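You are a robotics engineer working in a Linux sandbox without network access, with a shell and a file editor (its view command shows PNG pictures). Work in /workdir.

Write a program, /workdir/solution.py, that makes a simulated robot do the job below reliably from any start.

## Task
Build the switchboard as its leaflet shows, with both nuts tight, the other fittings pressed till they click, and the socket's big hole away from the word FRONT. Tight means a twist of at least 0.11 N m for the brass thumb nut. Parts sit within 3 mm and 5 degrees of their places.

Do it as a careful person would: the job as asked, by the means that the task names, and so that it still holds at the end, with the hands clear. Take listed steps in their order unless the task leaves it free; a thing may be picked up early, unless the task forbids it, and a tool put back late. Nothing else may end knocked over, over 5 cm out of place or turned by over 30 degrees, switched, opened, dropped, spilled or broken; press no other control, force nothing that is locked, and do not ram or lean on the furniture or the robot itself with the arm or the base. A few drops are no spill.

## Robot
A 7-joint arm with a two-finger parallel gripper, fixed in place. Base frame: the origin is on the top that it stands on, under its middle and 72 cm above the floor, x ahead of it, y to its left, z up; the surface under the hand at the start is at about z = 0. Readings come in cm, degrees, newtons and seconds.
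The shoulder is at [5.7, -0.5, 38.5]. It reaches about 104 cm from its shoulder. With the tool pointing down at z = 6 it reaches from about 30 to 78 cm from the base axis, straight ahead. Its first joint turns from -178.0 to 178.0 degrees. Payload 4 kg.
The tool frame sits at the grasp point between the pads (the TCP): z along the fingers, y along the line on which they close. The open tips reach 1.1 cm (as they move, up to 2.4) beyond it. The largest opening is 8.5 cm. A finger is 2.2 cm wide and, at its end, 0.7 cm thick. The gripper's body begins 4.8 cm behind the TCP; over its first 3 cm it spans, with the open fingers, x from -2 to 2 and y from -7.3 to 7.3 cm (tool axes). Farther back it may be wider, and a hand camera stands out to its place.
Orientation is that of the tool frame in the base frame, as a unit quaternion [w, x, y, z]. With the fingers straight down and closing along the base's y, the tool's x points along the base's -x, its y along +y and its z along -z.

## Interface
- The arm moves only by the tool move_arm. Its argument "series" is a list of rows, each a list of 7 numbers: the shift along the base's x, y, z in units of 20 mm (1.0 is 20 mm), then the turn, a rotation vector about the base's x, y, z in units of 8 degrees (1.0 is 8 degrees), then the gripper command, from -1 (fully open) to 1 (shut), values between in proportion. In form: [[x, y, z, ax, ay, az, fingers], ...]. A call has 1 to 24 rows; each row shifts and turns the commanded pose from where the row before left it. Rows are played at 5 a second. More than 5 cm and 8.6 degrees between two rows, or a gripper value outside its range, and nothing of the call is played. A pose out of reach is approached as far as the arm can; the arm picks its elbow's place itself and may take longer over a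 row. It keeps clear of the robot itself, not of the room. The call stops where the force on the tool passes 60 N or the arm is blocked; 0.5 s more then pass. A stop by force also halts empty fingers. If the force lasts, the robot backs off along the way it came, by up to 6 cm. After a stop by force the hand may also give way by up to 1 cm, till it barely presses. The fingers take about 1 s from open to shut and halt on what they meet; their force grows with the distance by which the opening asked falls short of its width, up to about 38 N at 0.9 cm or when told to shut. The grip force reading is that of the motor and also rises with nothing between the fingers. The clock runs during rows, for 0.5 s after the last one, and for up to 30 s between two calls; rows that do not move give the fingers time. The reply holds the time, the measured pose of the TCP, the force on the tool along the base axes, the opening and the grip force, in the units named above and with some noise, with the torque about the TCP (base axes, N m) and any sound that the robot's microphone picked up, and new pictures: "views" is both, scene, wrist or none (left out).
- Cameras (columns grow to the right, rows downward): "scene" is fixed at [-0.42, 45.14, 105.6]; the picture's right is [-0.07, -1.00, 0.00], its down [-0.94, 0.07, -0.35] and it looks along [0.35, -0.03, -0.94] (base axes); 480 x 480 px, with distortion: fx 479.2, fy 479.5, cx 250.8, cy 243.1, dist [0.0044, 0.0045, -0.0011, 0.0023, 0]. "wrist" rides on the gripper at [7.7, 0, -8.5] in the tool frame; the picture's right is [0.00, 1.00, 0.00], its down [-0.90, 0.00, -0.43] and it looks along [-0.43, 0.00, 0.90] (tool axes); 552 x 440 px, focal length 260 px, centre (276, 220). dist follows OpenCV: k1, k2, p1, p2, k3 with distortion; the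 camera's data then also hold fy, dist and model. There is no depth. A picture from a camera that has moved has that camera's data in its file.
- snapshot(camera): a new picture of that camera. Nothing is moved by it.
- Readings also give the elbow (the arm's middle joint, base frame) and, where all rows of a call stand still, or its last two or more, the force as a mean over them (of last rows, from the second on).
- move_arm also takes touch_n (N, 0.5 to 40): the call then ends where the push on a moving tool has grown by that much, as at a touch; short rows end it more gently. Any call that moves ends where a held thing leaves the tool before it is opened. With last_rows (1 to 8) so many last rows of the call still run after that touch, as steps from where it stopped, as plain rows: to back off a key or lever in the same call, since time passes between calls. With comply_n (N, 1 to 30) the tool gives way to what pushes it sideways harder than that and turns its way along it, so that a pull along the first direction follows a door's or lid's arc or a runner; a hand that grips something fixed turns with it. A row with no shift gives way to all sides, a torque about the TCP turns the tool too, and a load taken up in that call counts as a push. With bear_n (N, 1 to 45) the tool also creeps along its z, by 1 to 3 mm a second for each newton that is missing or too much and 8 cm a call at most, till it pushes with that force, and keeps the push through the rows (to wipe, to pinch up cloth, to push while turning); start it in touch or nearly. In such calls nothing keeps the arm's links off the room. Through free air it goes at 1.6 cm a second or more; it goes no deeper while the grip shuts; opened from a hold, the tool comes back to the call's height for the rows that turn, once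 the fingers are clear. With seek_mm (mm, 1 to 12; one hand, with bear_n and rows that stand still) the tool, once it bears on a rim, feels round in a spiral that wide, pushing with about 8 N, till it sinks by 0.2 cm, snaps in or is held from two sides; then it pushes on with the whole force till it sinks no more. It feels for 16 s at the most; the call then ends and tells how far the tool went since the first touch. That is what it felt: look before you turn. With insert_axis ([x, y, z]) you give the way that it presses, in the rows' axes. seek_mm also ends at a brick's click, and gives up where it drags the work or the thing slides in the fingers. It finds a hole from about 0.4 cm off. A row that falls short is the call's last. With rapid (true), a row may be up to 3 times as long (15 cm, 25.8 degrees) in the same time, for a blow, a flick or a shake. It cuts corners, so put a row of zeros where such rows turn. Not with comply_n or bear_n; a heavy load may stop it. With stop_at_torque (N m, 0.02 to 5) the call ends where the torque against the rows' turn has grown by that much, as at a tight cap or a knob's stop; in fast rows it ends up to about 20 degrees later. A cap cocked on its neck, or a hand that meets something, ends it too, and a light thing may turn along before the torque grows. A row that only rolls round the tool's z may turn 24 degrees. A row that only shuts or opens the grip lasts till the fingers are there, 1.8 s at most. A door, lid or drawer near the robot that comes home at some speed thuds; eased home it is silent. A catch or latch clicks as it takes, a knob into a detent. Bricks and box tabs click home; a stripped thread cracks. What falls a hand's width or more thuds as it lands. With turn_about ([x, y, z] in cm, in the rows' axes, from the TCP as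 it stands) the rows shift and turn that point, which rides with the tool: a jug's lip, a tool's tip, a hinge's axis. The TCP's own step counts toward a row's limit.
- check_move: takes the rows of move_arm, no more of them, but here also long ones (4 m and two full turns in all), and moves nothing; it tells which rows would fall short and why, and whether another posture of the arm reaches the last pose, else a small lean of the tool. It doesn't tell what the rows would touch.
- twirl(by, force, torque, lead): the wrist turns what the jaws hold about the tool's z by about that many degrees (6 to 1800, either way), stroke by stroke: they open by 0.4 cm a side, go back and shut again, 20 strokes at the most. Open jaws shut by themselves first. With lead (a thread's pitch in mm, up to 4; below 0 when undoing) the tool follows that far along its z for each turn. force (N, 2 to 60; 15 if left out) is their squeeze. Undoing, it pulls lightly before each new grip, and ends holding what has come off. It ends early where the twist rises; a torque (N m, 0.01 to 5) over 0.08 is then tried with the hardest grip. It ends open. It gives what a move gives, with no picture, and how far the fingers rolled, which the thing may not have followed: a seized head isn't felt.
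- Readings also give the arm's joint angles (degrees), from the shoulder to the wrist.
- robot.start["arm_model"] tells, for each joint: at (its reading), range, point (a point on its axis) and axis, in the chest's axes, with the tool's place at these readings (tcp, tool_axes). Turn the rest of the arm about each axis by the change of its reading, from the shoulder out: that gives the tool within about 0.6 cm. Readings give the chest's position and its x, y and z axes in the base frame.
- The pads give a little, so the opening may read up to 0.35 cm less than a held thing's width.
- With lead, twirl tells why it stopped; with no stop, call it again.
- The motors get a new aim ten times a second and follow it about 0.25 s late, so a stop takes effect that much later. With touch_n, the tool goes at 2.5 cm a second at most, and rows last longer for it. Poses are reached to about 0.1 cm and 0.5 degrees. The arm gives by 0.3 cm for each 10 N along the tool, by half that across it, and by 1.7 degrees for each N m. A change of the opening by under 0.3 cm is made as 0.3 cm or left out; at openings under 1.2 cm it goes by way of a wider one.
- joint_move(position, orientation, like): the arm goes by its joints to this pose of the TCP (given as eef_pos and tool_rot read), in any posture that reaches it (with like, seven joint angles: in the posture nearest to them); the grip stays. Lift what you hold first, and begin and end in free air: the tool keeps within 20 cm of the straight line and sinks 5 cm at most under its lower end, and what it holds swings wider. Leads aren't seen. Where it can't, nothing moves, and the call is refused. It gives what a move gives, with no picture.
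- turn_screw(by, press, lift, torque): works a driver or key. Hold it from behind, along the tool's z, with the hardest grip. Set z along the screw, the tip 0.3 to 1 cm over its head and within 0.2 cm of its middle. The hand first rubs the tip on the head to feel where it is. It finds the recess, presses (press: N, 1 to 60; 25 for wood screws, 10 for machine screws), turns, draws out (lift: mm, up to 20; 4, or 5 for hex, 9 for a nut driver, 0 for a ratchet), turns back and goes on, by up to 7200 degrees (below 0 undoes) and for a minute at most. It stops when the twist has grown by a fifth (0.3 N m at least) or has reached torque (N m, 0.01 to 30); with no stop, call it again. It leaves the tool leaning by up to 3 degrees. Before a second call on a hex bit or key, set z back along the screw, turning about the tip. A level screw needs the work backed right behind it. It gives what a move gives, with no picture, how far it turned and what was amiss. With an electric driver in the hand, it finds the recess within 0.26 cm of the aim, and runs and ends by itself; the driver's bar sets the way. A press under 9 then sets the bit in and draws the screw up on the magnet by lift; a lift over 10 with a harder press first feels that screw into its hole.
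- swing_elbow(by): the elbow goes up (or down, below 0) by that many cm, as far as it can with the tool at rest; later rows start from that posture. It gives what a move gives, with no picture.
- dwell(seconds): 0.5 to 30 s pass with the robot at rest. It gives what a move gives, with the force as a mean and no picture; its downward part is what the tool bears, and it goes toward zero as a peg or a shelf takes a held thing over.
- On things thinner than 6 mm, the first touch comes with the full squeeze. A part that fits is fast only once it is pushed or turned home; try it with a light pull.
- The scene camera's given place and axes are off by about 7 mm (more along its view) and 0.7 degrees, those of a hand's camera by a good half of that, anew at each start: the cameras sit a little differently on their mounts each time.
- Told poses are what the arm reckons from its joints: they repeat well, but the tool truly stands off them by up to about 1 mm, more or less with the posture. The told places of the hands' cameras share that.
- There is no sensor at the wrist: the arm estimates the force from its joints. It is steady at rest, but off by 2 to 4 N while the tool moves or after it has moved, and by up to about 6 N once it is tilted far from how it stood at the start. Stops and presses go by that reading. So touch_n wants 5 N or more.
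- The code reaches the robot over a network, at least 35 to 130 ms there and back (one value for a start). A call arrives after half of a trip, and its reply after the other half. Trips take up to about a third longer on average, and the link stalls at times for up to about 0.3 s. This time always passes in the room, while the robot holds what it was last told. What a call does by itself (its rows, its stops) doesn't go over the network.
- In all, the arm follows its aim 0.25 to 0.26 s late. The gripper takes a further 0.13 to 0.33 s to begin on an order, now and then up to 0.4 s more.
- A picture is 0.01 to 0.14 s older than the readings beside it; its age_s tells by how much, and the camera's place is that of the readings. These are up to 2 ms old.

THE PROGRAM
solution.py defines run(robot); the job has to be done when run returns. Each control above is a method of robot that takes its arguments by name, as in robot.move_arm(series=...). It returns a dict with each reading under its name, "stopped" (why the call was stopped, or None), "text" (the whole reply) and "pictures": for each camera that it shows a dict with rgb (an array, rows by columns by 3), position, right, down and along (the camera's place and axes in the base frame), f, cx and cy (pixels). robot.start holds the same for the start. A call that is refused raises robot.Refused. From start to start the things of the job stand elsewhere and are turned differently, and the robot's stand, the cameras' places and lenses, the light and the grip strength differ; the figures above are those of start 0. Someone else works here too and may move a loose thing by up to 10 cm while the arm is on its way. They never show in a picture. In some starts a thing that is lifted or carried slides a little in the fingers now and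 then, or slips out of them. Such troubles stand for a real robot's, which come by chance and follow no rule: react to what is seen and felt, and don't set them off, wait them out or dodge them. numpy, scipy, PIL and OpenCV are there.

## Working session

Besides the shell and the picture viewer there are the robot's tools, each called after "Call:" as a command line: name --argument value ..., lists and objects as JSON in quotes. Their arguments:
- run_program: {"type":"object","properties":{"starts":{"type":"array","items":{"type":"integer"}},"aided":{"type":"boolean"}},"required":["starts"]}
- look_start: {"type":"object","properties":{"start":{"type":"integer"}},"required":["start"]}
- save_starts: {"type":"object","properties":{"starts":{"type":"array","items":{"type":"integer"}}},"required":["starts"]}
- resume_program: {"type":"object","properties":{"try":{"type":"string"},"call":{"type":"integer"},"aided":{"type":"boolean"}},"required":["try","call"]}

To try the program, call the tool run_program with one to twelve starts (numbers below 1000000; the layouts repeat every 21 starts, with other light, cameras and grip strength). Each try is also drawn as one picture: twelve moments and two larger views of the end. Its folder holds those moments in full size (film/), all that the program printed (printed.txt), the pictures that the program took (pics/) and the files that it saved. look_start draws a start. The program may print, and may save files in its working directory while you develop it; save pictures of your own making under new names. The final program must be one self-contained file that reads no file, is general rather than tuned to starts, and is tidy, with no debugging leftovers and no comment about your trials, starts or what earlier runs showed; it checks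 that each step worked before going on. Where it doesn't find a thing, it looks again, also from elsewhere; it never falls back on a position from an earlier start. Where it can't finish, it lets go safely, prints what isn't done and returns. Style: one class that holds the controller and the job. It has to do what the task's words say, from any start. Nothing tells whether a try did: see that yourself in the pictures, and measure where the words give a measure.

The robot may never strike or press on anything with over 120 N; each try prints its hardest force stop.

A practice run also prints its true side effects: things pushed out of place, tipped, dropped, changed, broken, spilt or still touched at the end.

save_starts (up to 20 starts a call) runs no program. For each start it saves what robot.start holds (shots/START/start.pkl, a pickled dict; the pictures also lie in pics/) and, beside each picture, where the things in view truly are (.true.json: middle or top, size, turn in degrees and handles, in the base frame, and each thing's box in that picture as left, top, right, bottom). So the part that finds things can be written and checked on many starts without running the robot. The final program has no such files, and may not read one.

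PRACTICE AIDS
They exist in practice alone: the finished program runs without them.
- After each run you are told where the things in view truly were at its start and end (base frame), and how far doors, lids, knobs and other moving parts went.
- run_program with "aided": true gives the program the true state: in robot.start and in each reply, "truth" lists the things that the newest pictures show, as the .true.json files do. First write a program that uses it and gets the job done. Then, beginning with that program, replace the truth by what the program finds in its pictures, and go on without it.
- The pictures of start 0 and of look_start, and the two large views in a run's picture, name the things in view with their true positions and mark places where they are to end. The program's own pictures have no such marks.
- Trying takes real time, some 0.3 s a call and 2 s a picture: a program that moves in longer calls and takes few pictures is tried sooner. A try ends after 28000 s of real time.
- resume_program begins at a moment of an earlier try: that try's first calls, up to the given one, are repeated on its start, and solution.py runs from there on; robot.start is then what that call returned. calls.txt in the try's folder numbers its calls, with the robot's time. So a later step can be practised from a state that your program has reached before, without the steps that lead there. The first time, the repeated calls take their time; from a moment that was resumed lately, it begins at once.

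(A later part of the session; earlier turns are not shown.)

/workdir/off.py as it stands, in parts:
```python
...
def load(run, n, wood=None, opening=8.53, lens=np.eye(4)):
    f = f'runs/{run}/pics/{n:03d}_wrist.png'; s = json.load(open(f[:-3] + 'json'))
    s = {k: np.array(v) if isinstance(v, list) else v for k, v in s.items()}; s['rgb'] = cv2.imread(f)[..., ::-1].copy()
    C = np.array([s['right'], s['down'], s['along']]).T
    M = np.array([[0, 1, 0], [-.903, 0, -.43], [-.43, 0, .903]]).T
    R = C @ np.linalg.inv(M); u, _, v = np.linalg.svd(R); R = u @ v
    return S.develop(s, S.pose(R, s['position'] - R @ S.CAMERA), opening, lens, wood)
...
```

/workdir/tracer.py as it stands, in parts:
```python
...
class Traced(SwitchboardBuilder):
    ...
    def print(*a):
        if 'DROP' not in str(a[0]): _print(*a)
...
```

```bash
cd /workdir && cat src/d_vision.py
```

```text
# ---------------------------------------------------------------------------------------------
# Colours. A pixel is described by log green, log red/green and log green/blue, each less the
# table's value. Every row is one look of a material: its share, mean and spread.

LOOKS = np.array([
    (WOOD, .65, -.05, 0, 0, .2, .025, .075), (WOOD, .22, -.45, .04, .1, .25, .035, .09),
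    (WOOD, .04, -1.1, .12, .15, .4, .07, .16), (WOOD, .09, .15, -.03, -.15, .15, .03, .08),
    (WHITE, .6, .33, -.21, -.57, .24, .03, .07), (WHITE, .27, -.1, -.17, -.48, .27, .04, .08),
    (WHITE, .13, -.42, -.11, -.36, .35, .05, .11),
    (DARK, .55, -.76, -.21, -.6, .27, .04, .08), (DARK, .45, -1.4, -.06, -.3, .45, .1, .22),
    (GREY, .75, 0, -.23, -.62, .2, .03, .07), (GREY, .25, -.7, -.15, -.47, .44, .05, .11),
    (ORANGE, .65, -.1, .35, .56, .25, .06, .27), (ORANGE, .35, -.8, .55, .88, .3, .11, .28),
    (RED, .45, -1.7, 1.15, -.13, .4, .25, .2), (RED, .55, -.9, .6, -.25, .4, .25, .25),
    (BRASS, .45, -.2, .06, .72, .22, .04, .18), (BRASS, .3, -.8, .23, .88, .4, .1, .3),
    (BRASS, .17, .16, .01, .5, .2, .035, .15), (BRASS, .08, .6, -.15, 0, .15, .08, .3),
    (BRASS, .06, .72, -.22, -.55, .12, .04, .12), (BRASS, .15, -1.8, .23, .15, .3, .05, .25),
    (BROWN, .75, -.42, .04, -.29, .23, .055, .11), (BROWN, .25, -1.3, .2, -.05, .42, .09, .22),
])
TONE_LOW, TONE_STEP, TONE_COUNT = np.array([-2.6, -.45, -1.]), np.array([.1, .02, .04]), np.array([38, 80, 60])


def colour_tables():
    """For each tone: the evidence for each colour against the background, and the chance that it is not the table."""
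    tones = (TONE_LOW + TONE_STEP * np.indices(TONE_COUNT).reshape(3, -1).T).astype(np.float32)
    density = np.full((ANY, len(tones)), .003, np.float32)
    for colour, share, *look in LOOKS:
        mean, spread = np.array(look[:3]), np.array(look[3:])
        density[int(colour)] += share * np.exp(-.5 * (((tones - mean) / spread) ** 2).sum(1)) / spread.prod() / 15.7
    other = .25 * density[1:].mean(0)
    background = .75 * density[WOOD] + other
    foreign = other / background
    evidence = np.clip(np.log(density / background), -2, 2) / 2
    evidence[WOOD] = -.6 * foreign
    return np.vstack([evidence, 0 * foreign]).astype(np.float32), foreign.astype(np.float32)


EVIDENCE, FOREIGN = colour_tables()


def table_tone(tones, guess=None):
    """The tone of the table's wood among a picture's pixels."""
    tones = tones[::4, ::4].reshape(-1, 3)
    if guess is None:
        warm = tones[(tones[:, 2] > .45) & (tones[:, 1] > .08) & (tones[:, 0] > 4)]
        guess = np.median(warm if len(warm) else tones, 0)
    for _ in range(3):
        near = tones[(np.abs(tones - guess) < (.6, .05, .15)).all(1)]
        if len(near) > 600:
            guess = np.array([np.percentile(near[:, 0], 60), *np.median(near[:, 1:], 0)])
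    return guess


def tones_of(rgb):
    red, green, blue = cv2.split(np.log(cv2.GaussianBlur(rgb.astype(np.float32), (0, 0), .6) + 6))
    return cv2.merge([green, red - green, green - blue])


# ---------------------------------------------------------------------------------------------
# Pictures


def develop(shot, tool, opening, lens, wood):
    """Prepares a picture of the hand's camera for measuring."""
    left, _, right = np.linalg.svd(np.array([shot['right'], shot['down'], shot['along']]).T)
    rgb = np.asarray(shot['rgb'])
    tones = tones_of(rgb)
    wood = table_tone(tones, wood)
    steps = np.clip(np.rint((tones - (wood + TONE_LOW).astype(np.float32)) / TONE_STEP.astype(np.float32)),
                    0, TONE_COUNT - 1).astype(np.int32)
    picture = SimpleNamespace(
        shot=shot, rgb=rgb, wood=wood, tool=tool, opening=opening, told=pose(left @ right, shot['position']),
        focal=shot['f'], centre=np.array([shot['cx'], shot['cy']]) - .5,
        tone=(steps[..., 0] * TONE_COUNT[1] + steps[..., 1]) * TONE_COUNT[2] + steps[..., 2])
    mount(picture, lens)
    return picture


def mount(picture, lens):
    """Corrects the camera's told place by its measured offset, and masks the fingers."""
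    picture.camera = picture.told @ lens
    picture.inverse = inv(picture.camera)
    hand = np.zeros(picture.tone.shape, np.uint8)
    for (half, outline), side in product(finger_pieces(picture.opening), (-1, 1)):
        corners = apply(picture.tool, [(x, side * y, z) for x in (-half, half) for y, z in outline])
        cv2.fillConvexPoly(hand, cv2.convexHull(subpixels(project(picture, corners))), 1, shift=4)
    hand[-16:] = 1
    picture.clear = cv2.dilate(hand, np.ones((5, 5), np.uint8)) == 0


def project(picture, points):
    local = apply(picture.inverse, points)
    return local[..., :2] / np.maximum(local[..., 2:], .5) * picture.focal + picture.centre


def scale_at(picture, point):
    """Pixels per cm at a point."""
    return picture.focal / max(apply(picture.inverse, point)[2], .5)


def sample(image, pixels, outside=0., method=cv2.INTER_LINEAR):
    """An image's values at an array of pixels with two leading axes."""
    return cv2.remap(image, pixels.astype(np.float32), None, method, borderValue=outside)


def in_view(picture, points, margin=0):
    pixels = np.rint(project(picture, points)).astype(int)
    size = np.array(picture.clear.shape[::-1])
    within = ((pixels >= margin) & (pixels < size - margin)).all(-1) & (apply(picture.inverse, points)[..., 2] > 3)
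    pixels = np.clip(pixels, 0, size - 1)
    return within & picture.clear[pixels[..., 1], pixels[..., 0]]


def subpixels(pixels):
    return np.rint(np.clip(pixels, -3e4, 3e4) * 16).astype(np.int32)


def paint(image, picture, thing, origin=(0, 0), zoom=1.):
    """Draws a thing's colour numbers into an image whose corner lies at a pixel of the picture."""
    shape = thing.shape
    eye = (picture.camera[:3, 3] - thing.pose[:3, 3]) @ thing.pose[:3, :3]
    depth = np.maximum(shape.low[:, 2] - eye[2], eye[2] - shape.high[:, 2])[shape.face_owner]
    pixels = subpixels((project(picture, apply(thing.pose, shape.corners)) - origin + .5) * zoom - .5)
    facing = ((eye - shape.corners[shape.face_start[:-1]]) * shape.normals).sum(1) > 0
    order = np.lexsort((shape.normals[:, 2], -depth))
    for face in order[facing[order]]:
        cv2.fillConvexPoly(image, pixels[shape.face_start[face]:shape.face_start[face + 1]],
                           int(shape.colours[shape.face_owner[face]]), shift=4)
    return image


def window(picture, things, margin, zoom):
    """A magnified window on some things: its corner in the picture and, for each of its pixels, the picture's pixel."""
    pixels = project(picture, np.vstack([apply(thing.pose, thing.shape.corners) for thing in things]))
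    low = np.clip(pixels.min(0) - margin, -60, 600)
    size = np.ceil((np.clip(pixels.max(0) + margin, low + 2, 620) - low) * zoom).astype(int)
    return low, np.dstack(np.meshgrid(*[(np.arange(n) + .5) / zoom - .5 for n in size])) + low


def unexplained(picture, things, margin=2, bare=WOOD):
    """The pixels that show neither the fingers nor one of these things; their faces of one colour may count as bare."""
    image = np.zeros(picture.clear.shape, np.uint8)
    for thing in things:
        if (apply(picture.inverse @ thing.pose, thing.shape.corners)[:, 2] > 2).all():
            paint(image, picture, thing)
    image[image == bare] = 0
    return picture.clear & (cv2.dilate(image, np.ones((2 * margin + 1,) * 2, np.uint8)) == 0)


def new_thing(kind, frame, propped=False):
    return SimpleNamespace(kind=kind, shape=SHAPES[kind], pose=frame, propped=propped, agreement=0., trust=0.,
                           riders=[])


def move_thing(thing, motion):
    for member in [thing, *thing.riders]:
        member.pose = motion @ member.pose


def middle_of(thing):
    return apply(thing.pose, thing.shape.middle)


# ---------------------------------------------------------------------------------------------
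# Matching a part's colours to pictures


def match(pictures, masks, guesses, radius):
    """Slides each guessed thing over the table, up to a radius, to where its colours fit the pictures best.

    All guesses lie at about one place. They come back best first.
    """
    centre = middle_of(guesses[0])
    span = np.linspace(-radius, radius, 2 * int(radius / .24) + 1)
    offsets = np.array([(x, y, 0) for x in span for y in span if np.hypot(x, y) < 1.1 * radius])
    totals = np.zeros((len(guesses), len(offsets)), np.float32)
    for picture, mask in zip(pictures, masks):
        scale = scale_at(picture, centre)
        zoom = 5 / scale
        low, lookup = window(picture, guesses[::len(guesses) // 12 + 1], .8 * scale, zoom)
        images = np.array([paint(np.zeros(lookup.shape[:2], np.uint8), picture, guess, low, zoom) for guess in guesses])
        near = np.array([cv2.dilate(image, np.ones((5, 5), np.uint8)) > 0 for image in images])
        slides = project(picture, centre + offsets) - project(picture, centre)
        for colour in range(ANY):
            chosen = (images == colour) & near
            used = chosen.any(0)
            if used.any():
                patches = sample(EVIDENCE[colour][picture.tone] * mask, lookup[used] + slides[:, None])
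                totals += chosen[:, used].astype(np.float32) @ patches.T
    for guess, total in zip(guesses, totals):
        guess.pose, guess.score = shifted(guess.pose, offsets[total.argmax()]), total.max()
    return sorted(guesses, key=lambda guess: -guess.score)


def appraise(pictures, masks, thing):
    """Rates how well a thing's colours fit the pictures.

    score: the evidence in square cm; quality: its mean over the thing; sight: the share of the
    thing in view; crowding: the share of its surroundings that is neither table nor explained.
    """
    score = area = whole = rim_score = rim_area = 0
    for picture, mask in zip(pictures, masks):
        scale = scale_at(picture, middle_of(thing))
        low, lookup = window(picture, [thing], .6 * scale, 12 / scale)
        image = paint(np.zeros(lookup.shape[:2], np.uint8), picture, thing, low, 12 / scale)
        tone = sample(picture.tone.astype(np.float32), lookup, method=cv2.INTER_NEAREST).astype(int)
        shown = sample(mask.astype(np.uint8), lookup, method=cv2.INTER_NEAREST) > 0
        rim = (cv2.dilate(image, np.ones((11, 11), np.uint8)) > 0) & (image == 0) & shown
        own = (image > 0) & (image != ANY)
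        score += EVIDENCE[image[own & shown], tone[own & shown]].sum()
        area += (own & shown).sum()
        whole += own.sum()
        rim_score += FOREIGN[tone[rim]].sum()
        rim_area += rim.sum()
    thing.score, thing.quality = (score - .6 * rim_score) / 144 / len(pictures), score / (area + 1)
    thing.sight, thing.crowding = area / (whole + 1), rim_score / (rim_area + 1)
    thing.trust = min(thing.quality, .6) + thing.agreement - thing.crowding - 2 * max(0, .6 - thing.sight)
    return thing


def brightness(picture, points):
    """The log brightness at some points; NaN at those out of view."""
    values = sample(picture.rgb, project(picture, points)[None])[0, :, 1]
    return np.where(in_view(picture, points), np.log(values + 6.), np.nan)


# ---------------------------------------------------------------------------------------------
# Fitting a part's edges to pictures


def hidden(points, eye, thing, skip=None):
    """Which points a thing's boxes hide from an eye; each point's own box may be skipped."""
    frame, shape = inv(thing.pose), thing.shape
    start = apply(frame, points)[:, None]
    ray = apply(frame, eye) - start + 1e-9
    margin = np.where(shape.boxy, .015, .08 * (shape.high - shape.low)[:, 0])[:, None] * [1, 1, 0] + [0, 0, .015]
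    near, far = (shape.low + margin - start) / ray, (shape.high - margin - start) / ray
    enter, leave = np.minimum(near, far).max(2), np.maximum(near, far).min(2)
    hit = (leave > np.maximum(enter, 0)) & (enter < 1) & (shape.high[:, 2] > shape.low[:, 2])
    if skip is not None:
        hit[np.arange(len(points)), skip] = False
    return hit.any(1)


def find_edges(picture, thing, others, reach):
    """Looks up to some pixels across each visible piece of a thing's edges for the edge in the picture.

    Returns the pieces' middles in the thing's frame, the pixels found, the directions across and weights.
    """
    shape, eye = thing.shape, picture.camera[:3, 3]
    middle = (shape.start + shape.end) / 2
    ray = apply(inv(thing.pose), eye) - middle
    first, second = (ray * shape.first).sum(1) > 0, (ray * shape.second).sum(1) > 0
    points = apply(thing.pose, middle)
    use = np.where(shape.smooth, first != second, first | second) & in_view(picture, points, 5)
    use[use] = ~hidden(points[use], eye, thing, shape.owner[use])
    for other in others:
        if other is not thing and use.any():
            use[use] = ~hidden(points[use], eye, other)
    start, end = (project(picture, apply(thing.pose, ends[use])) for ends in (shape.start, shape.end))
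    if not len(start):
        return np.zeros((0, 3)), start, start, np.zeros(0)
    along = end - start
    length = norm(along, axis=1) + 1e-9
    across = along[:, ::-1] * [-1, 1] / length[:, None]
    steps = np.arange(-reach - 1, reach + 1.01, .5)
    pixels = (start[:, None, None] + np.linspace(.1, .9, 5)[:, None, None] * along[:, None, None]
              + steps[:, None] * across[:, None, None]).reshape(-1, len(steps), 2)
    profile = sample(picture.rgb, pixels, method=cv2.INTER_CUBIC).reshape(len(start), 5, -1, 3).mean(1)
    profile = profile @ np.array([[.3, .5, .2], [1.2, -1.2, 0], [0, 1.2, -1.2]]).T * 120 / np.exp(picture.wood[0])
    slope = norm(profile[:, 2:] - profile[:, :-2], axis=2)
    steps = steps[2:-2]
    peak = (slope[:, 1:-1] >= slope[:, :-2]) & (slope[:, 1:-1] > slope[:, 2:])
    centre = project(picture, points[use])
    inner = project(picture, apply(thing.pose, (shape.low + shape.high)[shape.owner[use]] / 2)) - centre
    inward = np.sign((inner * across).sum(1))[:, None]
    beside = np.rint(centre[:, None] + (steps + 1.5 * inward)[..., None] * across[:, None]).astype(int)
    beside = np.clip(beside, 0, np.array(picture.tone.shape[::-1]) - 1)
    own = EVIDENCE[shape.colours[shape.owner[use]][:, None], picture.tone[beside[..., 1], beside[..., 0]]]
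    appeal = peak * np.sqrt(slope[:, 1:-1]) * np.exp(-(steps / reach) ** 2) * (1.6 + own)
    rows, best = np.arange(len(start)), appeal.argmax(1)
    before, top, after = (slope[rows, best + k] for k in range(3))
    offset = steps[best] + np.clip(.25 * (before - after) / np.minimum(before - 2 * top + after, -1e-6), -.5, .5)
    weight = np.clip((top - 3) / 15, 0, 1) * (appeal.max(1) > 0) * np.minimum(length / 6, 1)
    return middle[use], centre + offset[:, None] * across, across, weight


def fit_edges(pictures, things, spread, others=(), axes=np.eye(3), reaches=(4, 3, 2, 2), lens=None):
    """Moves things, each with its riders, till their edges lie on those of the pictures.

    spread: how far they are expected to be off, as shifts and turns along some axes. Given a lens,
    the camera's offset is fitted along with them, and returned.
    """
    count = 6 * len(things)
    stiffness = 1 / np.r_[np.tile(spread, len(things)), [1e-6] * 6 if lens is None else [.7] * 3 + [1.] * 3] ** 2
    moved = np.zeros(count + 6)
    members = [(index, member) for index, thing in enumerate(things) for member in [thing, *thing.riders]]
    scenery = [*others, *[member for _, member in members]]
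    for reach in reaches:
        found = [(picture, index, member, find_edges(picture, member, scenery, reach))
                 for picture in pictures for index, member in members]
        for _ in range(3):
            hessian, gradient = np.diag(stiffness), stiffness * moved
            agreeing, total = np.zeros((2, len(things)))
            for picture, index, member, (local, pixels, across, weight) in found:
                points = apply(member.pose, local)
                seen = apply(picture.inverse, points)
                miss = ((project(picture, points) - pixels) * across).sum(1)
                slope = np.c_[across, -(across * seen[:, :2]).sum(1) / seen[:, 2]] * picture.focal / seen[:, 2:]
                push = slope @ picture.camera[:3, :3].T
                jacobian = np.zeros((len(miss), count + 6))
                jacobian[:, 6 * index:6 * index + 6] = np.c_[
                    push @ axes, np.radians(np.cross(points - middle_of(things[index]), push)) @ axes]
                jacobian[:, count:] = -np.c_[slope, np.radians(np.cross(seen, slope))]
                belief = weight / (1 + (miss / max(.5, reach / 4)) ** 2)
                hessian += jacobian.T @ (jacobian * belief[:, None])
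                gradient += jacobian.T @ (belief * miss)
                agreeing[index] += (weight * (np.abs(miss) < 1)).sum()
                total[index] += np.minimum(1, weight + .3).sum()
            step = -np.linalg.solve(hessian, gradient)
            moved += step
            for index, thing in enumerate(things):
                pivot = pose(axes, middle_of(thing))
                move_thing(thing, pivot @ nudge(step[6 * index:6 * index + 6]) @ inv(pivot))
                thing.agreement = agreeing[index] / (total[index] + 1)
            if lens is not None:
                lens = lens @ nudge(step[count:])
                for picture in pictures:
                    picture.camera = picture.told @ lens
                    picture.inverse = inv(picture.camera)
    return lens
```

```bash
cd /workdir && ls && ls runs 2>/dev/null | tail -20; cat tracer.py; cat mocks.sh; wc -l mock.py
```

```text
an.py
base.py
body.py
body2.py
build.py
cal0.npy
cal1.npy
cal2.npy
calls.pkl
cap.py
cb.py
cs.py
cv.py
d0
dev.py
e30.py
e31.py
e32.py
e33.py
e34.py
e35.py
e36.py
e37.py
e38.py
e39.py
e40.py
e41.py
e42.py
e43.py
e44.py
e45.py
e46.py
e47.py
e48.py
e49.py
e50.py
e51.py
e52.py
e53.py
e54.py
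e55.py
ed.py
em.py
f1.py
f2.py
f3.py
fa.py
fin.py
ft.py
h1.py
h10.py
h11.py
h12.py
h13.py
h14.py
h2.py
h3.py
h4.py
h5.py
h6.py
h7.py
h8.py
h9.py
ht.py
kin.py
lay.py
lg.py
lg2.py
lt.py
lt2.py
m1.py
m2.py
m3.py
m4.py
meas.py
mock.py
mocks.sh
mont.py
n1.py
n2.py
nc.py
off.py
p1.pkl
p2.pkl
pics
pn.py
pu.py
pu2.py
pv.py
pw.py
replay.py
runs
seg.sh
shots
show.py
sl.py
sol_021.py
sol_034.py
solution.py
src
src_019
src_034
st.py
start0
survey_dev.py
sv.py
t1.py
t2.py
tm.py
tm2.py
tm3.py
tr.py
trace.txt
tracer.py
tv.sh
unw.py
upto.py
v
vm.py
x
x1.py
x2.py
x3.py
x4.py
036_start160
036_start161
036_start162
036_start163
036_start164
036_start165
036_start166
036_start167
037_start168
037_start169
037_start170
037_start171
037_start172
037_start173
037_start174
037_start175
037_start176
037_start177
037_start178
037_start179

# ----- development tracing (not part of the final program)
import pickle as _pickle, time as _time, traceback as _tb
np.set_printoptions(precision=2, suppress=True, linewidth=200)
_STD = ('t:', 'eef_pos', 'tool_rot', 'ft_force', 'mean force', 'moment', 'grip_width', 'finger_force', 'joint', 'elbow', 'chest', 'truth')
def _d(v):
    if isinstance(v, SimpleNamespace) and hasattr(v, 'kind'):
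        R = v.pose[:3, :3]
        return f"{v.kind}{middle_of(v)} y{bearing(R[:, 0]) if abs(R[2, 2]) > .7 else bearing(R[:, 2]):.1f} up{R[2, 2]:.2f} ag{v.agreement:.2f} tr{v.trust:.2f}"
    if isinstance(v, SimpleNamespace) and hasattr(v, 'skew'):
        return f"grasp{polar(v.tool[None])[0].round(0)} fin{int(v.final)} p{v.pitch} sk{v.skew} w{v.width:.1f} c{v.cost:.0f}"
    if isinstance(v, np.ndarray) and v.shape == (4, 4): return f"P{v[:3, 3]}{polar(v[None])[0, 3:].round(0)}"
    if isinstance(v, SimpleNamespace): return 'pic'
    if isinstance(v, list): return f'[{len(v)}]'
    return str(v)
class _Robot:
    def __init__(s, robot, out):
        s.r, s.start, s.Refused, s.n, s.out, s.log = robot, robot.start, robot.Refused, 0, out, []
    def __getattr__(s, name):
        def f(**k):
            o = getattr(s.r, name)(**k); s.n += 1
            s.log.append((name, k, {a: ({c: {d: e for d, e in p.items() if d != 'rgb'} for c, p in b.items()} if a == 'pictures' else b) for a, b in o.items()}))
            extra = ' | '.join(l for l in o['text'].split('\n') if not l.startswith(_STD))
            if name == 'check_move':
                if 'every row' not in extra: s.out(f'  #{s.n} check {extra[:230]}')
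            elif name == 'swing_elbow': s.out(f"  #{s.n} swing q{np.round(o['joint angles']).astype(int)}")
            elif extra or set(k) - {'series', 'views'}:
                s.out(f"  #{s.n} {name[:5]} {dict((a, b) for a, b in k.items() if a in ('touch_n', 'seek_mm'))} z{o['eef_pos'][2]} F{o['ft_force']} w{o['grip_width']} {extra.replace('the commanded pose now lies on the row', '')[:200]}")
            return o
        return f
class Traced(SwitchboardBuilder):
    def __init__(s, robot):
        s.lines = []; s.depth = 0
        super().__init__(_Robot(robot, s.say))
    def say(s, text): s.lines.append(text)
    def dump(s):
        open('trace.txt', 'w').write('\n'.join(s.lines) + '\n'); _pickle.dump(s.robot.log, open('calls.pkl', 'wb'))
def _wrap(name, extra=None):
    inner = getattr(SwitchboardBuilder, name)
    def f(s, *a, **k):
        if name == 'plan_grasp' and s.held: return inner(s, *a, **k)
        if name == 'complete' and not a[2]: s.say(f'===== {a[:2]} t={s.reply["t"]}')
        try: r = inner(s, *a, **k)
        except RuntimeError as e:
            if not hasattr(e, 'told'): s.say(f'!! #{s.robot.n} t{s.reply["t"]:.0f} {name}: {e}'); e.told = 1
            raise
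        s.say(f'#{s.robot.n} t{s.reply["t"]:.0f} {name}({", ".join(map(_d, a)) if name not in ("plan_grasp", "take", "insert", "press_home", "recognise", "travel") else ""}) -> {_d(r)} {extra(s, *a) if extra else ""}')
        if name == 'complete': s.dump()
        return r
    setattr(Traced, name, f)
def _hold(s, *a):
    h = s.grasp.hold; return f'{h[:3, 3]} rot{np.degrees(h[:3, 2] * [1, 1, 0])}'
for _n, _e in dict(complete=None, plan_grasp=None, recognise=None, take=lambda s, *a: f"w{s.reply['grip_width']} " + (_hold(s) if s.held else ''),
                   plan_set_down=None, search=None, comb_assembly=None, find_assembly=None, tighten=None, press_home=None,
                   settle=lambda s, g: f'err{(s.tool - g)[:3, 3]}{turn_between(g, s.tool)}',
                   insert=lambda s, k, seat: f'left{(s.tool - seat)[:3, 3]}', press=None,
                   measure_hold=lambda s, *a: _hold(s) + f' {_d(s.held)}',
                   follow_assembly=lambda s, *a: _d(s.base) + (' ' + _d(s.grid) if s.grid else ''),
                   calibrate=lambda s, *a: f'{s.lens[:3, 3]} {turn_between(np.eye(4), s.lens)}',
                   take_stock=lambda s, *a: '\n    ' + '\n    '.join([_d(p) for p in s.loose] + ['hint ' + _d(p) for p in s.hints[:6]])).items():
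    _wrap(_n, _e)
ATTEMPTS = 5
def run(robot):
    b = Traced(robot); _pickle.dump(robot.start, open('start.pkl', 'wb'))
    b.steps = [s for s in b.steps if not ONLY or s[0] in ONLY]
    if ONLY:
        b.missing = lambda kind: sum(st[0] in family_of(kind) for st in b.steps + [s for s in LEAFLET if s[0] not in ONLY]) - sum(p.kind in family_of(kind) for p in b.loose)
    try: b.build()
    except Exception: print(_tb.format_exc()[-1500:]); b.say(_tb.format_exc())
    print('t', b.reply['t'], 'calls', b.robot.n); b.dump()
_pc, _why = posture_cost, []
def posture_cost(joints, path, distances):
    c = _pc(joints, path, distances)
    if c >= 50:
        A, P = postures(joints, path); E = np.array([P[:, 2] + (P[:, 4] - P[:, 2]) * k for k in (0, .25, .5)]); r = np.minimum(room_at(E, distances, []), E[..., 2]).min(0) - 6
        _why.append(f'c{c:.0f} max{np.abs(A).max(0).astype(int)} end{A[-1].astype(int)} room{r.min():.0f}@{r.argmin()}/{len(r)} elbow{P[r.argmin(), 2].round()}')
    return c
SwitchboardBuilder.routes.__globals__['posture_cost'] = posture_cost
def _tr(s, *a):
    r = f"{_d(a[0])} q{np.round(s.reply['joint angles']).astype(int)} {_why[0] if _why else ''}"; _why.clear(); return r
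_wrap('travel', _tr); _wrap('unwind', lambda s: f"q{np.round(s.reply['joint angles']).astype(int)}")
if DROPS:
    _move = SwitchboardBuilder.move
    def _dropping(s, path, step=4.9, rest=0, look=False, **guards):
        if not hasattr(s, 'rng'): s.rng, s.dropped = np.random.default_rng(int(s.robot.start['pictures']['wrist']['rgb'].sum())), set()
        if s.held and not np.isscalar(step) and len(s.steps) not in s.dropped and s.held.kind in DROPS and (look or s.rng.random() < .15):
            s.dropped.add(len(s.steps))
            rows = s.rows_to(list(path), step); n = len(rows)
            i = int(np.clip(s.rng.uniform(-1, 8), 0, max(n - s.rng.integers(2, 7), 0))); rows = [list(r) for r in rows[:i + 3]] + [[0.] * 7] * 2
            for j in range(i, len(rows)): rows[j] = rows[j][:6] + [float(max(-1, 1 - 2 * (s.grasp.width + 1.5) / OPEN))]
            part = s.held
            for j in range(0, len(rows), 24):
                try: s.call('move_arm', series=rows[j:j + 24])
                except RuntimeError: break
            s.aim = s.tool; s.lost, s.held = part, None
            s.say(f'DROP {part.kind} row {i}/{n} at {apply(inv(s.base.pose), middle_of(part))}')
            raise RuntimeError('DROP')
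        return _move(s, path, step, rest, look, **guards)
    Traced.move = _dropping
    _print = print
    def print(*a):
        if 'DROP' not in str(a[0]): _print(*a)
    _persist = SwitchboardBuilder.persist
    def _skipping(s, task, *a):
        global ATTEMPTS
        ATTEMPTS = 4; ok = _persist(s, task, *a)
        if a:
            seen = {}
            for _, _, o in s.robot.log[getattr(s, 'mark', 0):]:
                for q in o.get('truth') or []:
                    if a[0] in q['name'] and ('knob' in q['name']) == (a[0] == 'knob'): seen[q['name'], *np.round(np.array(q['centre']) / 2)] = (apply(inv(s.base.pose), q['centre']).round(1).tolist(), q.get('tilt'))
            s.mark = len(s.robot.log); s.say(f'TRUE {a} {list(seen.values())}')
        if not ok and a: print('FAILED', a); s.say(f'FAILED {a}'); s.lost = None; return a[0] not in ('grid', 'regulator')
        return ok
    Traced.persist = _skipping
#!/bin/bash
# runs mocks two at a time
printf '%s\n' "$@" | xargs -P2 -I{} sh -c 'timeout 260 python3 mock.py {} 2>&1 | cut -c1-330 || echo "{} timeout"'
139 mock.py
```

```bash
cd /workdir && cat mock.py; cat lg2.py; cat off.py; cat seg.sh; cat pw.py
```

```text
from kin import *
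import json
ONLY=[]; DROPS=list(HANDLING) if 'DROPS' in __import__('os').environ else []
exec(open('/workdir/tracer.py').read())
MEAN={c:LOOKS[LOOKS[:,0]==c][0,2:5] for c in range(ANY)}; MEAN[ANY]=np.array([.1,-.03,-.1])
def rgb_of(t): g=t[0]; return np.clip(np.exp([g+t[1],g,g-t[2]])-6,0,255)
def ik(q,G):
    for it in range(6):
        T,J,_=fk(q); er=err(T,G)
        if norm(er)<2e-3: break
        dq=np.degrees(J.T@np.linalg.solve(J@J.T+2e-5*np.eye(6),er)); q=q+dq*min(1,15/np.abs(dq).max())
    return q
class Mock:
    Refused=ZeroDivisionError
    def __init__(s,st,events=()):
        f,s.lens,s.wood,good=pickle.load(open(f'v/fit{st}.pkl','rb')); s.L=pickle.load(open(f,'rb')); s.things=truth(s.L)
        s.T=tool_of(s.L[0]); s.cmd=s.T.copy(); s.w=OPEN; s.t=0; s.held=None; s.start=s.L[0]; s.base=[t for t in s.things if t.kind=='base'][0]
        s.pics=0; s.cpu=time.process_time(); s.comp=0; s.events=list(events); s.rng=np.random.default_rng(1); s.lifts=0; s.warn=[]; s.q=np.array(s.L[0]['joint angles']); s.refusals=0; s.swings=0
    def render(s):
        k=1.5; cam=s.T@pose(np.array([[0,1,0],[-.9023,0,-.4311],[-.4311,0,.9023]]).T,CAMERA)
        P=SimpleNamespace(inverse=inv(cam@s.lens),focal=260*k,centre=np.array([276,220])*k-.5); H,W=int(440*k),int(552*k)
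        im=np.tile(rgb_of(s.wood).astype(np.float32),(H,W,1)); zb=np.zeros((H,W),np.float32)
        extra=new_thing('nut',s.base.pose); extra.shape=build_shape([block(.3,.8,1.2,1.2,DARK,x,-3.4) for x in np.linspace(-1.2,1.2,6)])
        for t in s.things+[extra]:
            sh=t.shape; C=apply(P.inverse@t.pose,sh.corners); px=project(P,apply(t.pose,sh.corners)); N=sh.normals@(P.inverse@t.pose)[:3,:3].T; Nw=sh.normals@t.pose[:3,:3].T
            for i in range(len(N)):
                a,b=sh.face_start[i:i+2]; d=N[i]@C[a]
                if d>=0 or C[a:b,2].min()<1: continue
                lo=np.clip(np.floor(px[a:b].min(0)).astype(int),0,[W,H]); hi=np.clip(np.ceil(px[a:b].max(0)).astype(int)+1,0,[W,H])
                if (hi<=lo).any(): continue
                m=cv2.fillConvexPoly(np.zeros((hi-lo)[::-1],np.uint8),subpixels(px[a:b]-lo),255,cv2.LINE_8,4)>127
                iz=(N[i,0]*(np.arange(lo[0],hi[0])-P.centre[0])/P.focal+(N[i,1]*(np.arange(lo[1],hi[1])-P.centre[1])/P.focal)[:,None]+N[i,2])/d*(1+1e-4*sh.face_owner[i])
                sl=np.s_[lo[1]:hi[1],lo[0]:hi[0]]; m&=iz>zb[sl]; zb[sl][m]=iz[m]
                im[sl][m]=rgb_of(s.wood+MEAN[sh.colours[sh.face_owner[i]]]+[.1+.45*(Nw[i,2]-1)+.12*Nw[i,0]+.06*Nw[i,1]-.3*(t.kind=='base' and sh.face_owner[i]==1),0,0])
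        im=cv2.resize(cv2.GaussianBlur(im,(0,0),.8),(552,440),interpolation=cv2.INTER_AREA)
        return dict(rgb=np.clip(im,0,255).astype(np.uint8),position=cam[:3,3],right=cam[:3,0],down=cam[:3,1],along=cam[:3,2],f=260,cx=276,cy=220)
    def reply(s,stopped=None,text='',views=None):
        q=Rotation.from_matrix(s.T[:3,:3]).as_quat(); s.t+=.6
        o=dict(t=round(s.t,1),eef_pos=s.T[:3,3].round(2).tolist(),tool_rot=[q[3],*q[:3]],grip_width=round(s.w,2),stopped=stopped,text=text,ft_force='',pictures={'wrist':s.render()} if views else {}); o['joint angles']=s.q.round(1).tolist(); o['elbow']=fk(s.q)[2][3]
        s.pics+=bool(views); s.cpu=time.process_time(); return o
    def tick(s): d=time.process_time()-s.cpu; s.t+=d; s.comp+=d
    def step(s,T,r): return pose(turn(np.array(r[3:6])*8)@T[:3,:3],T[:3,3]+np.array(r[:3])*2)
    def arm(s,q,A,B):
        n=1+int(max(np.array(difference(A,B))/(5,9))); r=turn_between(A,B); Q=[]
        for k in range(1,n+1):
            G=pose(turn(r*k/n)@A[:3,:3],A[:3,3]+(B-A)[:3,3]*k/n); q=ik(q,G); Q.append(q)
        P=fk(q)[2][None,1:]
        bad=(np.abs(Q)>(175,126,175,145,175,117,175)).any() or not 24.3<norm(B[:3,3]-HAND*B[:3,2]-SHOULDER)<73.3
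        hb=hand_balls(s.w); sr=lambda B:(stand_room(apply(B,hb[:,:3]))-hb[:,3]).min(); body=sr(B)<min(-.1,sr(A)-.02) or stand_room(P[-1,2])<6
        return Q[-1],'joint at its end' if bad else 'body' if body else ''
    def check_move(s,series):
        s.tick(); T=s.cmd; q=s.q; why=''; assert len(series)<=24
        for r in series: B=s.step(T,r); q,w=s.arm(q,T,B); why=why or w; T=B
        s.cpu=time.process_time(); s.refusals+=bool(why); return dict(text='falls short '+why if why else 'every row is in reach')
    def swing_elbow(s,by):
        s.tick(); s.t+=.7; s.swings+=1
        for _ in range(150):
            P,A,E=links(s.q); J=np.c_[np.cross(A,E[:3,3]-P)/100,A].T; n=np.linalg.svd(J)[2][-1]; g=np.cross(A[:2],P[2]-P[:2])[:,2]@n[:2]
            if abs(g)<2 : break
            s.q=ik(s.q+np.sign(g)*n,s.T)
        return s.reply()
    def support(s,t):
        loc=inv(s.base.pose)@t.pose
        if abs(loc[1,3])<3 and abs(loc[0,3])<14:
            near=min(np.hypot(loc[0,3]-x,loc[1,3]) for k,x in LEAFLET if k==t.kind)
            return (HANDLING[t.kind].seat if near<.22 else HANDLING[t.kind].mouth),near<.22
        return 0,False
    def settle(s,t):
        z,_=s.support(t)
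        if z and _: x=min((x for k,x in LEAFLET if k==t.kind),key=lambda x:abs((inv(s.base.pose)@t.pose)[0,3]-x)); t.pose=s.base.pose@level(x,0,0,0 if t.pose[:3,0]@s.base.pose[:3,0]>0 else 180)
        if z: t.pose[2,3]=z; return
        best=max((resting(t.kind,r) for r,_ in rests_of(t.kind)),key=lambda R:R[2,:3]@t.pose[2,:3]); D=t.pose[:3,:3]@best[:3,:3].T
        t.pose=level(*middle_of(t)[:2],0,bearing(D[:,0]))@best
    def fingers(s,g):
        w=OPEN/2*(1-g)
        if s.held and w>s.w+.1: s.settle(s.held); s.held=None
        if s.held: return
        if w<s.w-.01:
            for t in s.things:
                if t.kind=='base' or norm(middle_of(t)-s.T[:3,3])>16 or getattr(t,'fast',0): continue
                G=np.array(list(product(np.linspace(-1.1,1.1,7),np.arange(-s.w/2,s.w/2,.02),tip_reach(2.5)-np.array([.1,.3,.6,1,2])))); loc=apply(inv(t.pose)@s.T,G)
                hit=inside(loc,t.shape.low,t.shape.high) if t.kind not in ROUND else (norm(loc[:,:2],axis=1)<t.shape.size[0]/2)&(loc[:,2]>0)&(loc[:,2]<t.shape.size[2])
                if hit.any():
                    h=inv(s.T)@t.pose; ys=G[hit,1]; width=np.ptp(ys)+.02
                    if t.kind not in ROUND:
                        i=np.abs(h[1,:3]).argmax(); v=np.cross(h[:3,i]*np.sign(h[1,i]),Y); c=np.array([0,(ys.max()+ys.min())/2,tip_reach(width)-.5])
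                        if norm(v)>.05: width=t.shape.size[i]
                        h=pose(position=c)@pose(turn(np.degrees(v)))@pose(position=-c)@h
                    h[1,3]-=(ys.max()+ys.min())/2; s.held,s.hold,s.w=t,h,width-.02; t.pose=s.T@h; s.lifts+=1; s.carry=0; return
        s.w=w
    def move_arm(s,series,views=None,touch_n=None,bear_n=None,**k):
        s.tick(); assert 1<=len(series)<=24; text=''; stopped=None
        for r in series:
            assert norm(r[:3])<=2.5 and norm(r[3:6])*8<=8.6 and -1<=r[6]<=1,r
            s.t+=max(.2,norm(r[:3])*2/2.5 if touch_n else 0)+(.6 if abs(OPEN/2*(1-r[6])-s.w)>.3 and not s.held and not any(r[:6]) else 0); B=s.step(s.cmd,r); s.q,w=s.arm(s.q,s.T,B); s.cmd=B; s.T=s.cmd.copy(); s.fingers(r[6])
            if w: s.warn.append(w)
            if s.held:
                t=s.held; t.pose=s.T@s.hold; z,ok=s.support(t); pen=z-apply(t.pose,t.shape.corners)[:,2].min(); s.carry+=norm(r[:3])*2
                if ('slip',s.lifts) in s.events and s.carry>10:
                    t.pose=pose(Rotation.random(random_state=s.lifts).as_matrix() if t.kind not in LONG else t.pose[:3,:3],t.pose[:3,3]); s.settle(t); s.held=None; s.w=0; stopped='the held thing left the tool'; break
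                if ('on',s.lifts) in s.events and s.carry>10:
                    t.pose=s.base.pose@level(3,.5,6.4,20)@resting(t.kind,ON_SIDE); s.held=None; s.w=0; stopped='the held thing left the tool'; break
                if pen>0:
                    s.T[2,3]+=pen; t.pose=s.T@s.hold
                    if not touch_n and pen>.3: s.warn.append(f'pen {t.kind} {pen:.2f}')
                    if touch_n and pen*22>touch_n:
                        stopped='touch'; s.cmd=s.T.copy()
                        if touch_n>=20 and ok and not getattr(t,'fast',0): text='heard: snap'; t.fast=1
                        break
            if any(r[:6]):
                room=clearance(s.T[None],s.w,np.full((401,401,len(HEIGHTS)-1),99.,np.float32),[t for t in s.things if t is not s.held and t.pose[2,3]<3 and t.kind not in('base','grid','cover','terminal') and norm(middle_of(t)-s.T[:3,3])>4])[0]
                if room<-.2: s.warn.append(f'hit {s.T[:3,3]} {room:.1f}')
        if views and ('move',s.pics) in s.events:
            t=min(s.things,key=lambda t:norm(middle_of(t)-s.T[:3,3]) if t is not s.held else 99); t.pose=level(*middle_of(t)[:2]+[-4,6],0,25)@level(*-middle_of(t)[:2])@t.pose; s.warn.append('moved '+t.kind)
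        return s.reply(stopped,text,views)
    def twirl(s,**k):
        s.tick(); s.t+=160; t=min((t for t in s.things if t.kind=='nut'),key=lambda t:norm(t.pose[:3,3]-s.T[:3,3])); t.pose[2,3]=6.4; t.fast=1; s.T=shifted(s.T,-.45*Z); d=s.rng.uniform(-200,0)-s.q[4]-s.q[6]; path=np.array([s.T@level(0,0,0,-a) for a in np.linspace(0,d,30)]); s.cmd=s.T=path[-1]
        for G in path: s.q=ik(s.q,G)
        return {**s.reply('the twist at the wrist rose to the torque asked for'), 'fingers rolled': 2180}
    def joint_move(s,position,orientation,like): s.t+=4; s.warn.append('joint_move'); s.q=ik(ik(np.array(like),s.T),s.T); return s.reply()
ATTEMPTS=2
class Test(Traced):
    k=0
    def say(s,text): s.lines.append(text); s.out.write(text+'\n'); s.out.flush()
    def dump(s): pass
    def picture(s):
        s.k+=1
        if s.k<=8: return pic(s.robot.r.L[s.k],s.lens,s.wood)
        return super().picture()
    def update_map(s,pictures):
        if not hasattr(s,'P0'): s.P0=pictures[:8]
        super().update_map(s.P0)
if __name__=='__main__':
  for a in sys.argv[1:]:
    st,*ev=a.split(','); m=Mock(st,[({'s':'slip','m':'move','a':'on'}[e[0]],int(e[1:])) for e in ev]); b=Test(m); b.out=open(f'v/trace{st}.txt','w')
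    try: b.build()
    except Exception: print(_tb.format_exc())
    pickle.dump(b.free,open(f'v/free{st}.pkl','wb'))
    print('==',a,f't {m.t:.0f} compute {m.comp:.0f} calls {b.robot.n} pics {m.pics} lifts {m.lifts} refusals {m.refusals} noway {sum("travel() -> False" in l for l in b.lines)} swings {m.swings}',m.warn[:6],[t.kind for t in m.things if t.kind not in('base','grid') and not getattr(t,'fast',0)],flush=True)
from off import *
import pickle
xs=np.arange(11.5,14.6,.2)
print(xs)
for run,n,P,t,tilt,held in pickle.load(open('v/long_cover.pkl','rb')):
    if held: continue
    for e in (-1,1):
        pts=S.apply(t.pose,[(e*x,y,1.3) for x in xs for y in np.linspace(-1.4,1.4,7)])
        if not S.in_view(P,pts).all(): continue
        b=S.brightness(P,pts).reshape(len(xs),-1).mean(1)
        if tilt>90 or n%3==0: print(run[-3:],n,tilt,f'{S.scale_at(P,pts[40]):.0f}',(100*(b-b[2])).round().astype(int))
"""helpers to load a run's pictures offline"""
import json, glob, os, numpy as np, cv2, importlib.util, types, sys
src = ''.join(open('/workdir/src/' + f).read() for f in sorted(os.listdir('/workdir/src')) if f.endswith('.py'))
S = types.ModuleType('S'); exec(compile(src, 'S', 'exec'), S.__dict__)
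np.set_printoptions(precision=2, suppress=True, linewidth=200)
def load(run, n, wood=None, opening=8.53, lens=np.eye(4)):
    f = f'runs/{run}/pics/{n:03d}_wrist.png'; s = json.load(open(f[:-3] + 'json'))
    s = {k: np.array(v) if isinstance(v, list) else v for k, v in s.items()}; s['rgb'] = cv2.imread(f)[..., ::-1].copy()
    C = np.array([s['right'], s['down'], s['along']]).T
    M = np.array([[0, 1, 0], [-.903, 0, -.43], [-.43, 0, .903]]).T
    R = C @ np.linalg.inv(M); u, _, v = np.linalg.svd(R); R = u @ v
    return S.develop(s, S.pose(R, s['position'] - R @ S.CAMERA), opening, lens, wood)
def wood_of(run):
    ns = sorted(int(os.path.basename(f).split('_')[0]) for f in glob.glob(f'runs/{run}/pics/*_wrist.png'))[1:9]
    return S.table_tone(np.vstack([S.tones_of(load(run, n).rgb)[::2, ::2] for n in ns]))
def d(t):
    return t and f"{t.kind}{S.middle_of(t)} z{t.pose[:3, 2]} ag{t.agreement:.2f} q{getattr(t, 'quality', 0):.2f} cr{getattr(t, 'crowding', 0):.2f} si{getattr(t, 'sight', 0):.2f} tr{t.trust:.2f}"
#!/bin/bash
# seg.sh RUN "pattern of step" [width] [n]: main events of one step
awk -v p="===== \\\\($2" '$0 ~ /^=====/{on=($0 ~ p)} on' runs/$1/trace.txt | grep -v "travel()\|swing\|follow_assembly\|^    [a-z]\|take_stock\|settle\|check \|^  #.*move_\|unwind" | sed -E 's/ +/ /g; s/ t[0-9]+ / /' | cut -c1-${3:-150} | head -${4:-40}
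"""pw.py RUN x y z from to [half]: crops round a point from a run's pictures (no trace needed)"""
import sys, glob, os, json, numpy as np, cv2
run = 'runs/' + sys.argv[1]; p = np.array(sys.argv[2:5], float); lo, hi = map(int, sys.argv[5:7]); out = []
for f in sorted(glob.glob(run + '/pics/*_wrist.png'), key=lambda f: int(os.path.basename(f).split('_')[0])):
    n = int(os.path.basename(f).split('_')[0])
    if not lo <= n <= hi: continue
    s = json.load(open(f[:-3] + 'json'))
    d = p - s['position']; z = d @ s['along']; u, v = d @ s['right'] / z * s['f'] + s['cx'], d @ s['down'] / z * s['f'] + s['cy']
    if z > 0 and 0 < u < 552 and 0 < v < 440:
        h = 260 / z * (float(sys.argv[7]) if len(sys.argv) > 7 else 7)
        im = cv2.warpAffine(cv2.imread(f), np.array([[120 / h, 0, 120 - u * 120 / h], [0, 120 / h, 120 - v * 120 / h]]), (240, 240), flags=cv2.INTER_CUBIC)
        cv2.putText(im, f'{n} {z:.0f}', (3, 14), 0, .5, (0, 255, 0), 1); out.append(im)
out = out[:15]; out += [np.zeros_like(out[0])] * (-len(out) % 5)
cv2.imwrite('v/pv.png', np.vstack([np.hstack(out[i:i + 5]) for i in range(0, len(out), 5)]))
```

```bash
cd /workdir && for r in 027 028 029 030 031 032 034; do for d in runs/${r}_*; do grep -H "slipped" $d/printed.txt 2>/dev/null | sed 's/runs.//; s/.printed.txt:Setback: the//; s/slipped out of the fingers.//' ; done; done | awk '{print $2}' | sort | uniq -c; ls -d runs/0{27,28,29,30,31,32,34}_* | wc -l; python3 lg2.py | head -70
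```

```text
      3 charger
      2 cover
      3 grid
      1 indicator
      3 knob
      4 nut
      3 regulator
     21 rocker
      2 socket
      1 terminal
84
[11.5 11.7 11.9 12.1 12.3 12.5 12.7 12.9 13.1 13.3 13.5 13.7 13.9 14.1 14.3 14.5]
161 1083 0 11 [-1  0  0  0 -1 -1 -1  0 -1 -1 -1  0  0  1 42 52]
162 708 0 11 [-1  0  0  0  0  0  1  0  1  1  1  1  2  1 24 42]
165 606 0 10 [-3 -1  0  0 -2 -3 -4 -3 -2 -2  0  1  0  3 31 48]
167 627 0 18 [  3   2   0   0   0  -3  -2  -2  -3  -4  -4  -5  -5  -8 -41  13]
167 627 0 10 [-2 -2  0  1  5  7  6 10 11 14 14 15 16 17 45 54]
168 192 0 10 [-1  0  0  1  0 -1  0 -1  0  0  1  2  1  3  0 -8]
169 216 0 11 [-2 -1  0  1  2  3  3  4  4  5  5  6  6  8 40 46]
172 564 0 11 [-1  0  0 -1 -2  0  0 -1 -2 -1 -2 -3 -2  0 10 24]
172 577 180 11 [  20    9    0   -4  -20  -81 -125 -120 -111 -101  -87   -3   50   51   14  -76]
172 619 180 11 [  23   13    0  -13  -25  -63 -135 -139 -137 -119 -113  -57   16   53   76   89]
173 180 0 11 [ 0  0  0  0  0  0  0  1 -1  0  1  1  2  1 37 54]
173 193 180 11 [  16   11    0   -8  -15  -87 -164 -139 -135 -123 -120  -85   35   47   84   99]
173 221 180 11 [  14    9    0   -7  -12  -65 -134 -127 -120 -113 -113  -68   51   65   98  112]
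173 263 180 11 [  14    8    0   -7   -7  -71 -158 -129 -119 -106 -102  -82   40   57   92  110]
175 213 0 10 [ -1   0   0  -3  -6  -8  -7  -9  -8  -7 -12 -13 -12  -4  14  30]
176 312 0 10 [-1 -1  0 -2 -3 -3  0  0 -2  0  1  1 -1  3 40 56]
176 312 0 18 [ -2  -2   0   1   2  -1   1   3  -1   0  -2  -2  -2   0 -24  -8]
177 348 180 11 [  11    7    0  -12  -15  -80 -159 -131 -130 -126 -114 -152   -7   48   91  107]
177 386 180 11 [ 15   5   0 -17 -13 -44 -71 -63 -56 -46 -33 -46  16  17  72  85]
179 213 0 10 [-1 -1  0 -1 -1 -1  0  0  0  0  0  0 -1  2 26 49]
```

```bash
cd /workdir && python3 - <<'E'
import cv2,numpy as np
ims=[cv2.imread(f'runs/037_start{s}/pics/{n:03d}_wrist.png') for s,n in ((173,193),(177,386),(172,577),(173,221))]
cv2.imwrite('v/pv.png',cv2.resize(np.vstack([np.hstack(ims[:2]),np.hstack(ims[2:])]),None,fx=1.4,fy=1.4,interpolation=cv2.INTER_CUBIC))
E
./seg.sh 037_start173 "'cover" 170 30; grep -h -i '"name"' -A12 shots/0/pics/*scene.true.json 2>/dev/null | tr -d '\n ' | grep -o '"name":"[^"]*cover[^}]*' | head -3
```

```text
===== ('cover', 0) t=688.0
#178 plan_grasp() -> grasp[45. 53. 2. -0. -0. 45.] fin1 p0 sk0 w5.8 c8 
#180 recognise() -> cover[43.04 35.12 0.67] y90.6 up1.00 ag0.77 tr1.14 
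#180 plan_grasp() -> grasp[45. 53. 2. -0. -0. 45.] fin1 p0 sk0 w5.8 c7 
#185 take() -> True w5.8 [-2.29 0. 2.25] rot[-0. 0. -0.]
DROP cover row 6/11 at [ 0.02 -0. 13.55]
!! #187 travel: DROP
#191 search(cover, 0) -> None 
#191 plan_grasp() -> grasp[51. 53. 2. -0. -0. 46.] fin1 p0 sk0 w5.8 c11 
#193 recognise() -> cover[39.81 39.41 0.66] y96.8 up1.00 ag0.71 tr1.20 
#193 plan_grasp() -> grasp[51. 53. 2. -0. 0. 46.] fin1 p0 sk0 w5.8 c9 
#198 take() -> True w5.8 [-2.26 0. 2.17] rot[ 0. -0. -0.]
#200 measure_hold(pic) -> True [-2.29 -0.03 2.14] rot[ 0.04 -0.04 -0. ] cover[30.16 39.87 10.49] y-89.6 up1.00 ag0.83 tr1.20
#206 insert() -> False left[-0.17 -0.23 0.95]
#209 measure_hold(pic) -> True [-2.31 -0.03 2.16] rot[-0.07 -0.01 -0. ] cover[30.01 39.67 9.95] y-89.8 up1.00 ag0.81 tr1.20
#210 measure_hold(pic) -> True [-2.26 -0.04 2.16] rot[ 0.03 0. -0. ] cover[30.01 39.73 9.96] y-89.8 up1.00 ag0.79 tr1.20
#211 measure_hold(pic) -> True [-2.31 -0.03 2.16] rot[ 0.08 -0. -0. ] cover[30.02 39.67 9.96] y-89.8 up1.00 ag0.81 tr1.20
#212 measure_hold(pic) -> True [-2.31 -0.03 2.16] rot[ 0.07 -0.01 -0. ] cover[30.02 39.67 9.96] y-89.8 up1.00 ag0.83 tr1.20
!! #213 complete: the cover could not be lined up
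#214 plan_set_down(0) -> P[16. 40.92 2.16][ 0. -0. 23.] 
#219 plan_grasp() -> grasp[76. 42. 2. -0. 0. 24.] fin1 p0 sk0 w5.8 c1 
#221 recognise() -> cover[16.1 38.64 0.66] y-79.6 up1.00 ag0.68 tr1.26 
#221 plan_grasp() -> grasp[77. 42. 2. -0. -0. 24.] fin1 p0 sk0 w5.8 c1 
#226 take() -> True w5.8 [-2.15 -0. 2.18] rot[-0. 0. -0.]
#228 measure_hold(pic) -> True [-2.16 -0.06 2.17] rot[-0.19 -0.15 -0. ] cover[30.21 39.7 10.45] y-90.1 up1.00 ag0.82 tr1.26
#234 insert() -> False left[0.07 0.39 0.92]
#237 measure_hold(pic) -> True [-2.19 -0.08 2.12] rot[-0.54 0.08 -0. ] cover[30.24 39.53 10.14] y-90.4 up1.00 ag0.83 tr1.26
#243 insert() -> False left[-0.2 0.03 0.96]
#246 measure_hold(pic) -> True [-2.17 -0.09 2.1 ] rot[-0.11 0.03 -0. ] cover[29.99 39.94 9.97] y-90.1 up1.00 ag0.79 tr1.26
#247 measure_hold(pic) -> True [-2.16 -0.06 2.11] rot[-0.12 0.04 -0. ] cover[29.93 39.86 9.95] y-90.0 up1.00 ag0.81 tr1.26
"name":"coverplate","centre":[40.1,31.5,0.7],"size":[28.6,5.8,1.3],"yaw":-90.0,"tilt":0,"foot_top_z":[0.0,1.3],"box":[234,217,359,250][ WARN:0@0.026] global loadsave.cpp:275 findDecoder imread_('runs/037_start173/pics/193_wrist.png'): can't open/read file: check file path/integrity
[ WARN:0@0.026] global loadsave.cpp:275 findDecoder imread_('runs/037_start177/pics/386_wrist.png'): can't open/read file: check file path/integrity
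[ WARN:0@0.028] global loadsave.cpp:275 findDecoder imread_('runs/037_start172/pics/577_wrist.png'): can't open/read file: check file path/integrity
[ WARN:0@0.029] global loadsave.cpp:275 findDecoder imread_('runs/037_start173/pics/221_wrist.png'): can't open/read file: check file path/integrity
Traceback (most recent call last):
  File "<stdin>", line 3, in <module>
cv2.error: OpenCV(4.12.0) :-1: error: (-5:Bad argument) in function 'resize'
> Overload resolution failed:
>  - src data type = object is not supported
>  - Expected Ptr<cv::UMat> for argument 'src'
```

View /workdir/v/pv.png

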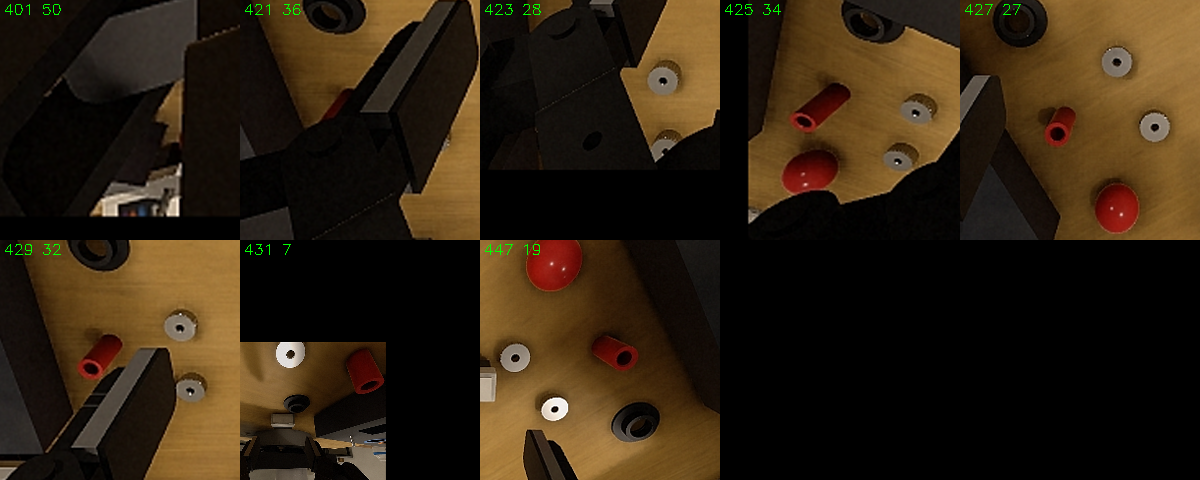

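```bash
cd /workdir && python3 - <<'E'
from off import *
import pickle
L=[(r,n,P,t,tilt,h) for r,n,P,t,tilt,h in pickle.load(open('v/long_cover.pkl','rb')) if tilt>90]
print([(r[-3:],n,h) for r,n,P,t,tilt,h in L])
ims=[P.rgb[...,::-1] for r,n,P,t,tilt,h in L if not h][:4]
cv2.imwrite('v/pv.png',cv2.resize(np.vstack([np.hstack(ims[:2]),np.hstack(ims[2:])]),None,fx=1.4,fy=1.4,interpolation=cv2.INTER_CUBIC))
E
```

```text
[('172', 577, False), ('172', 584, True), ('172', 593, True), ('172', 602, True), ('172', 619, False), ('173', 193, False), ('173', 200, True), ('173', 209, True), ('173', 210, True), ('173', 221, False), ('173', 263, False), ('177', 348, False), ('177', 356, True), ('177', 365, True), ('177', 374, True), ('177', 386, False)]
```

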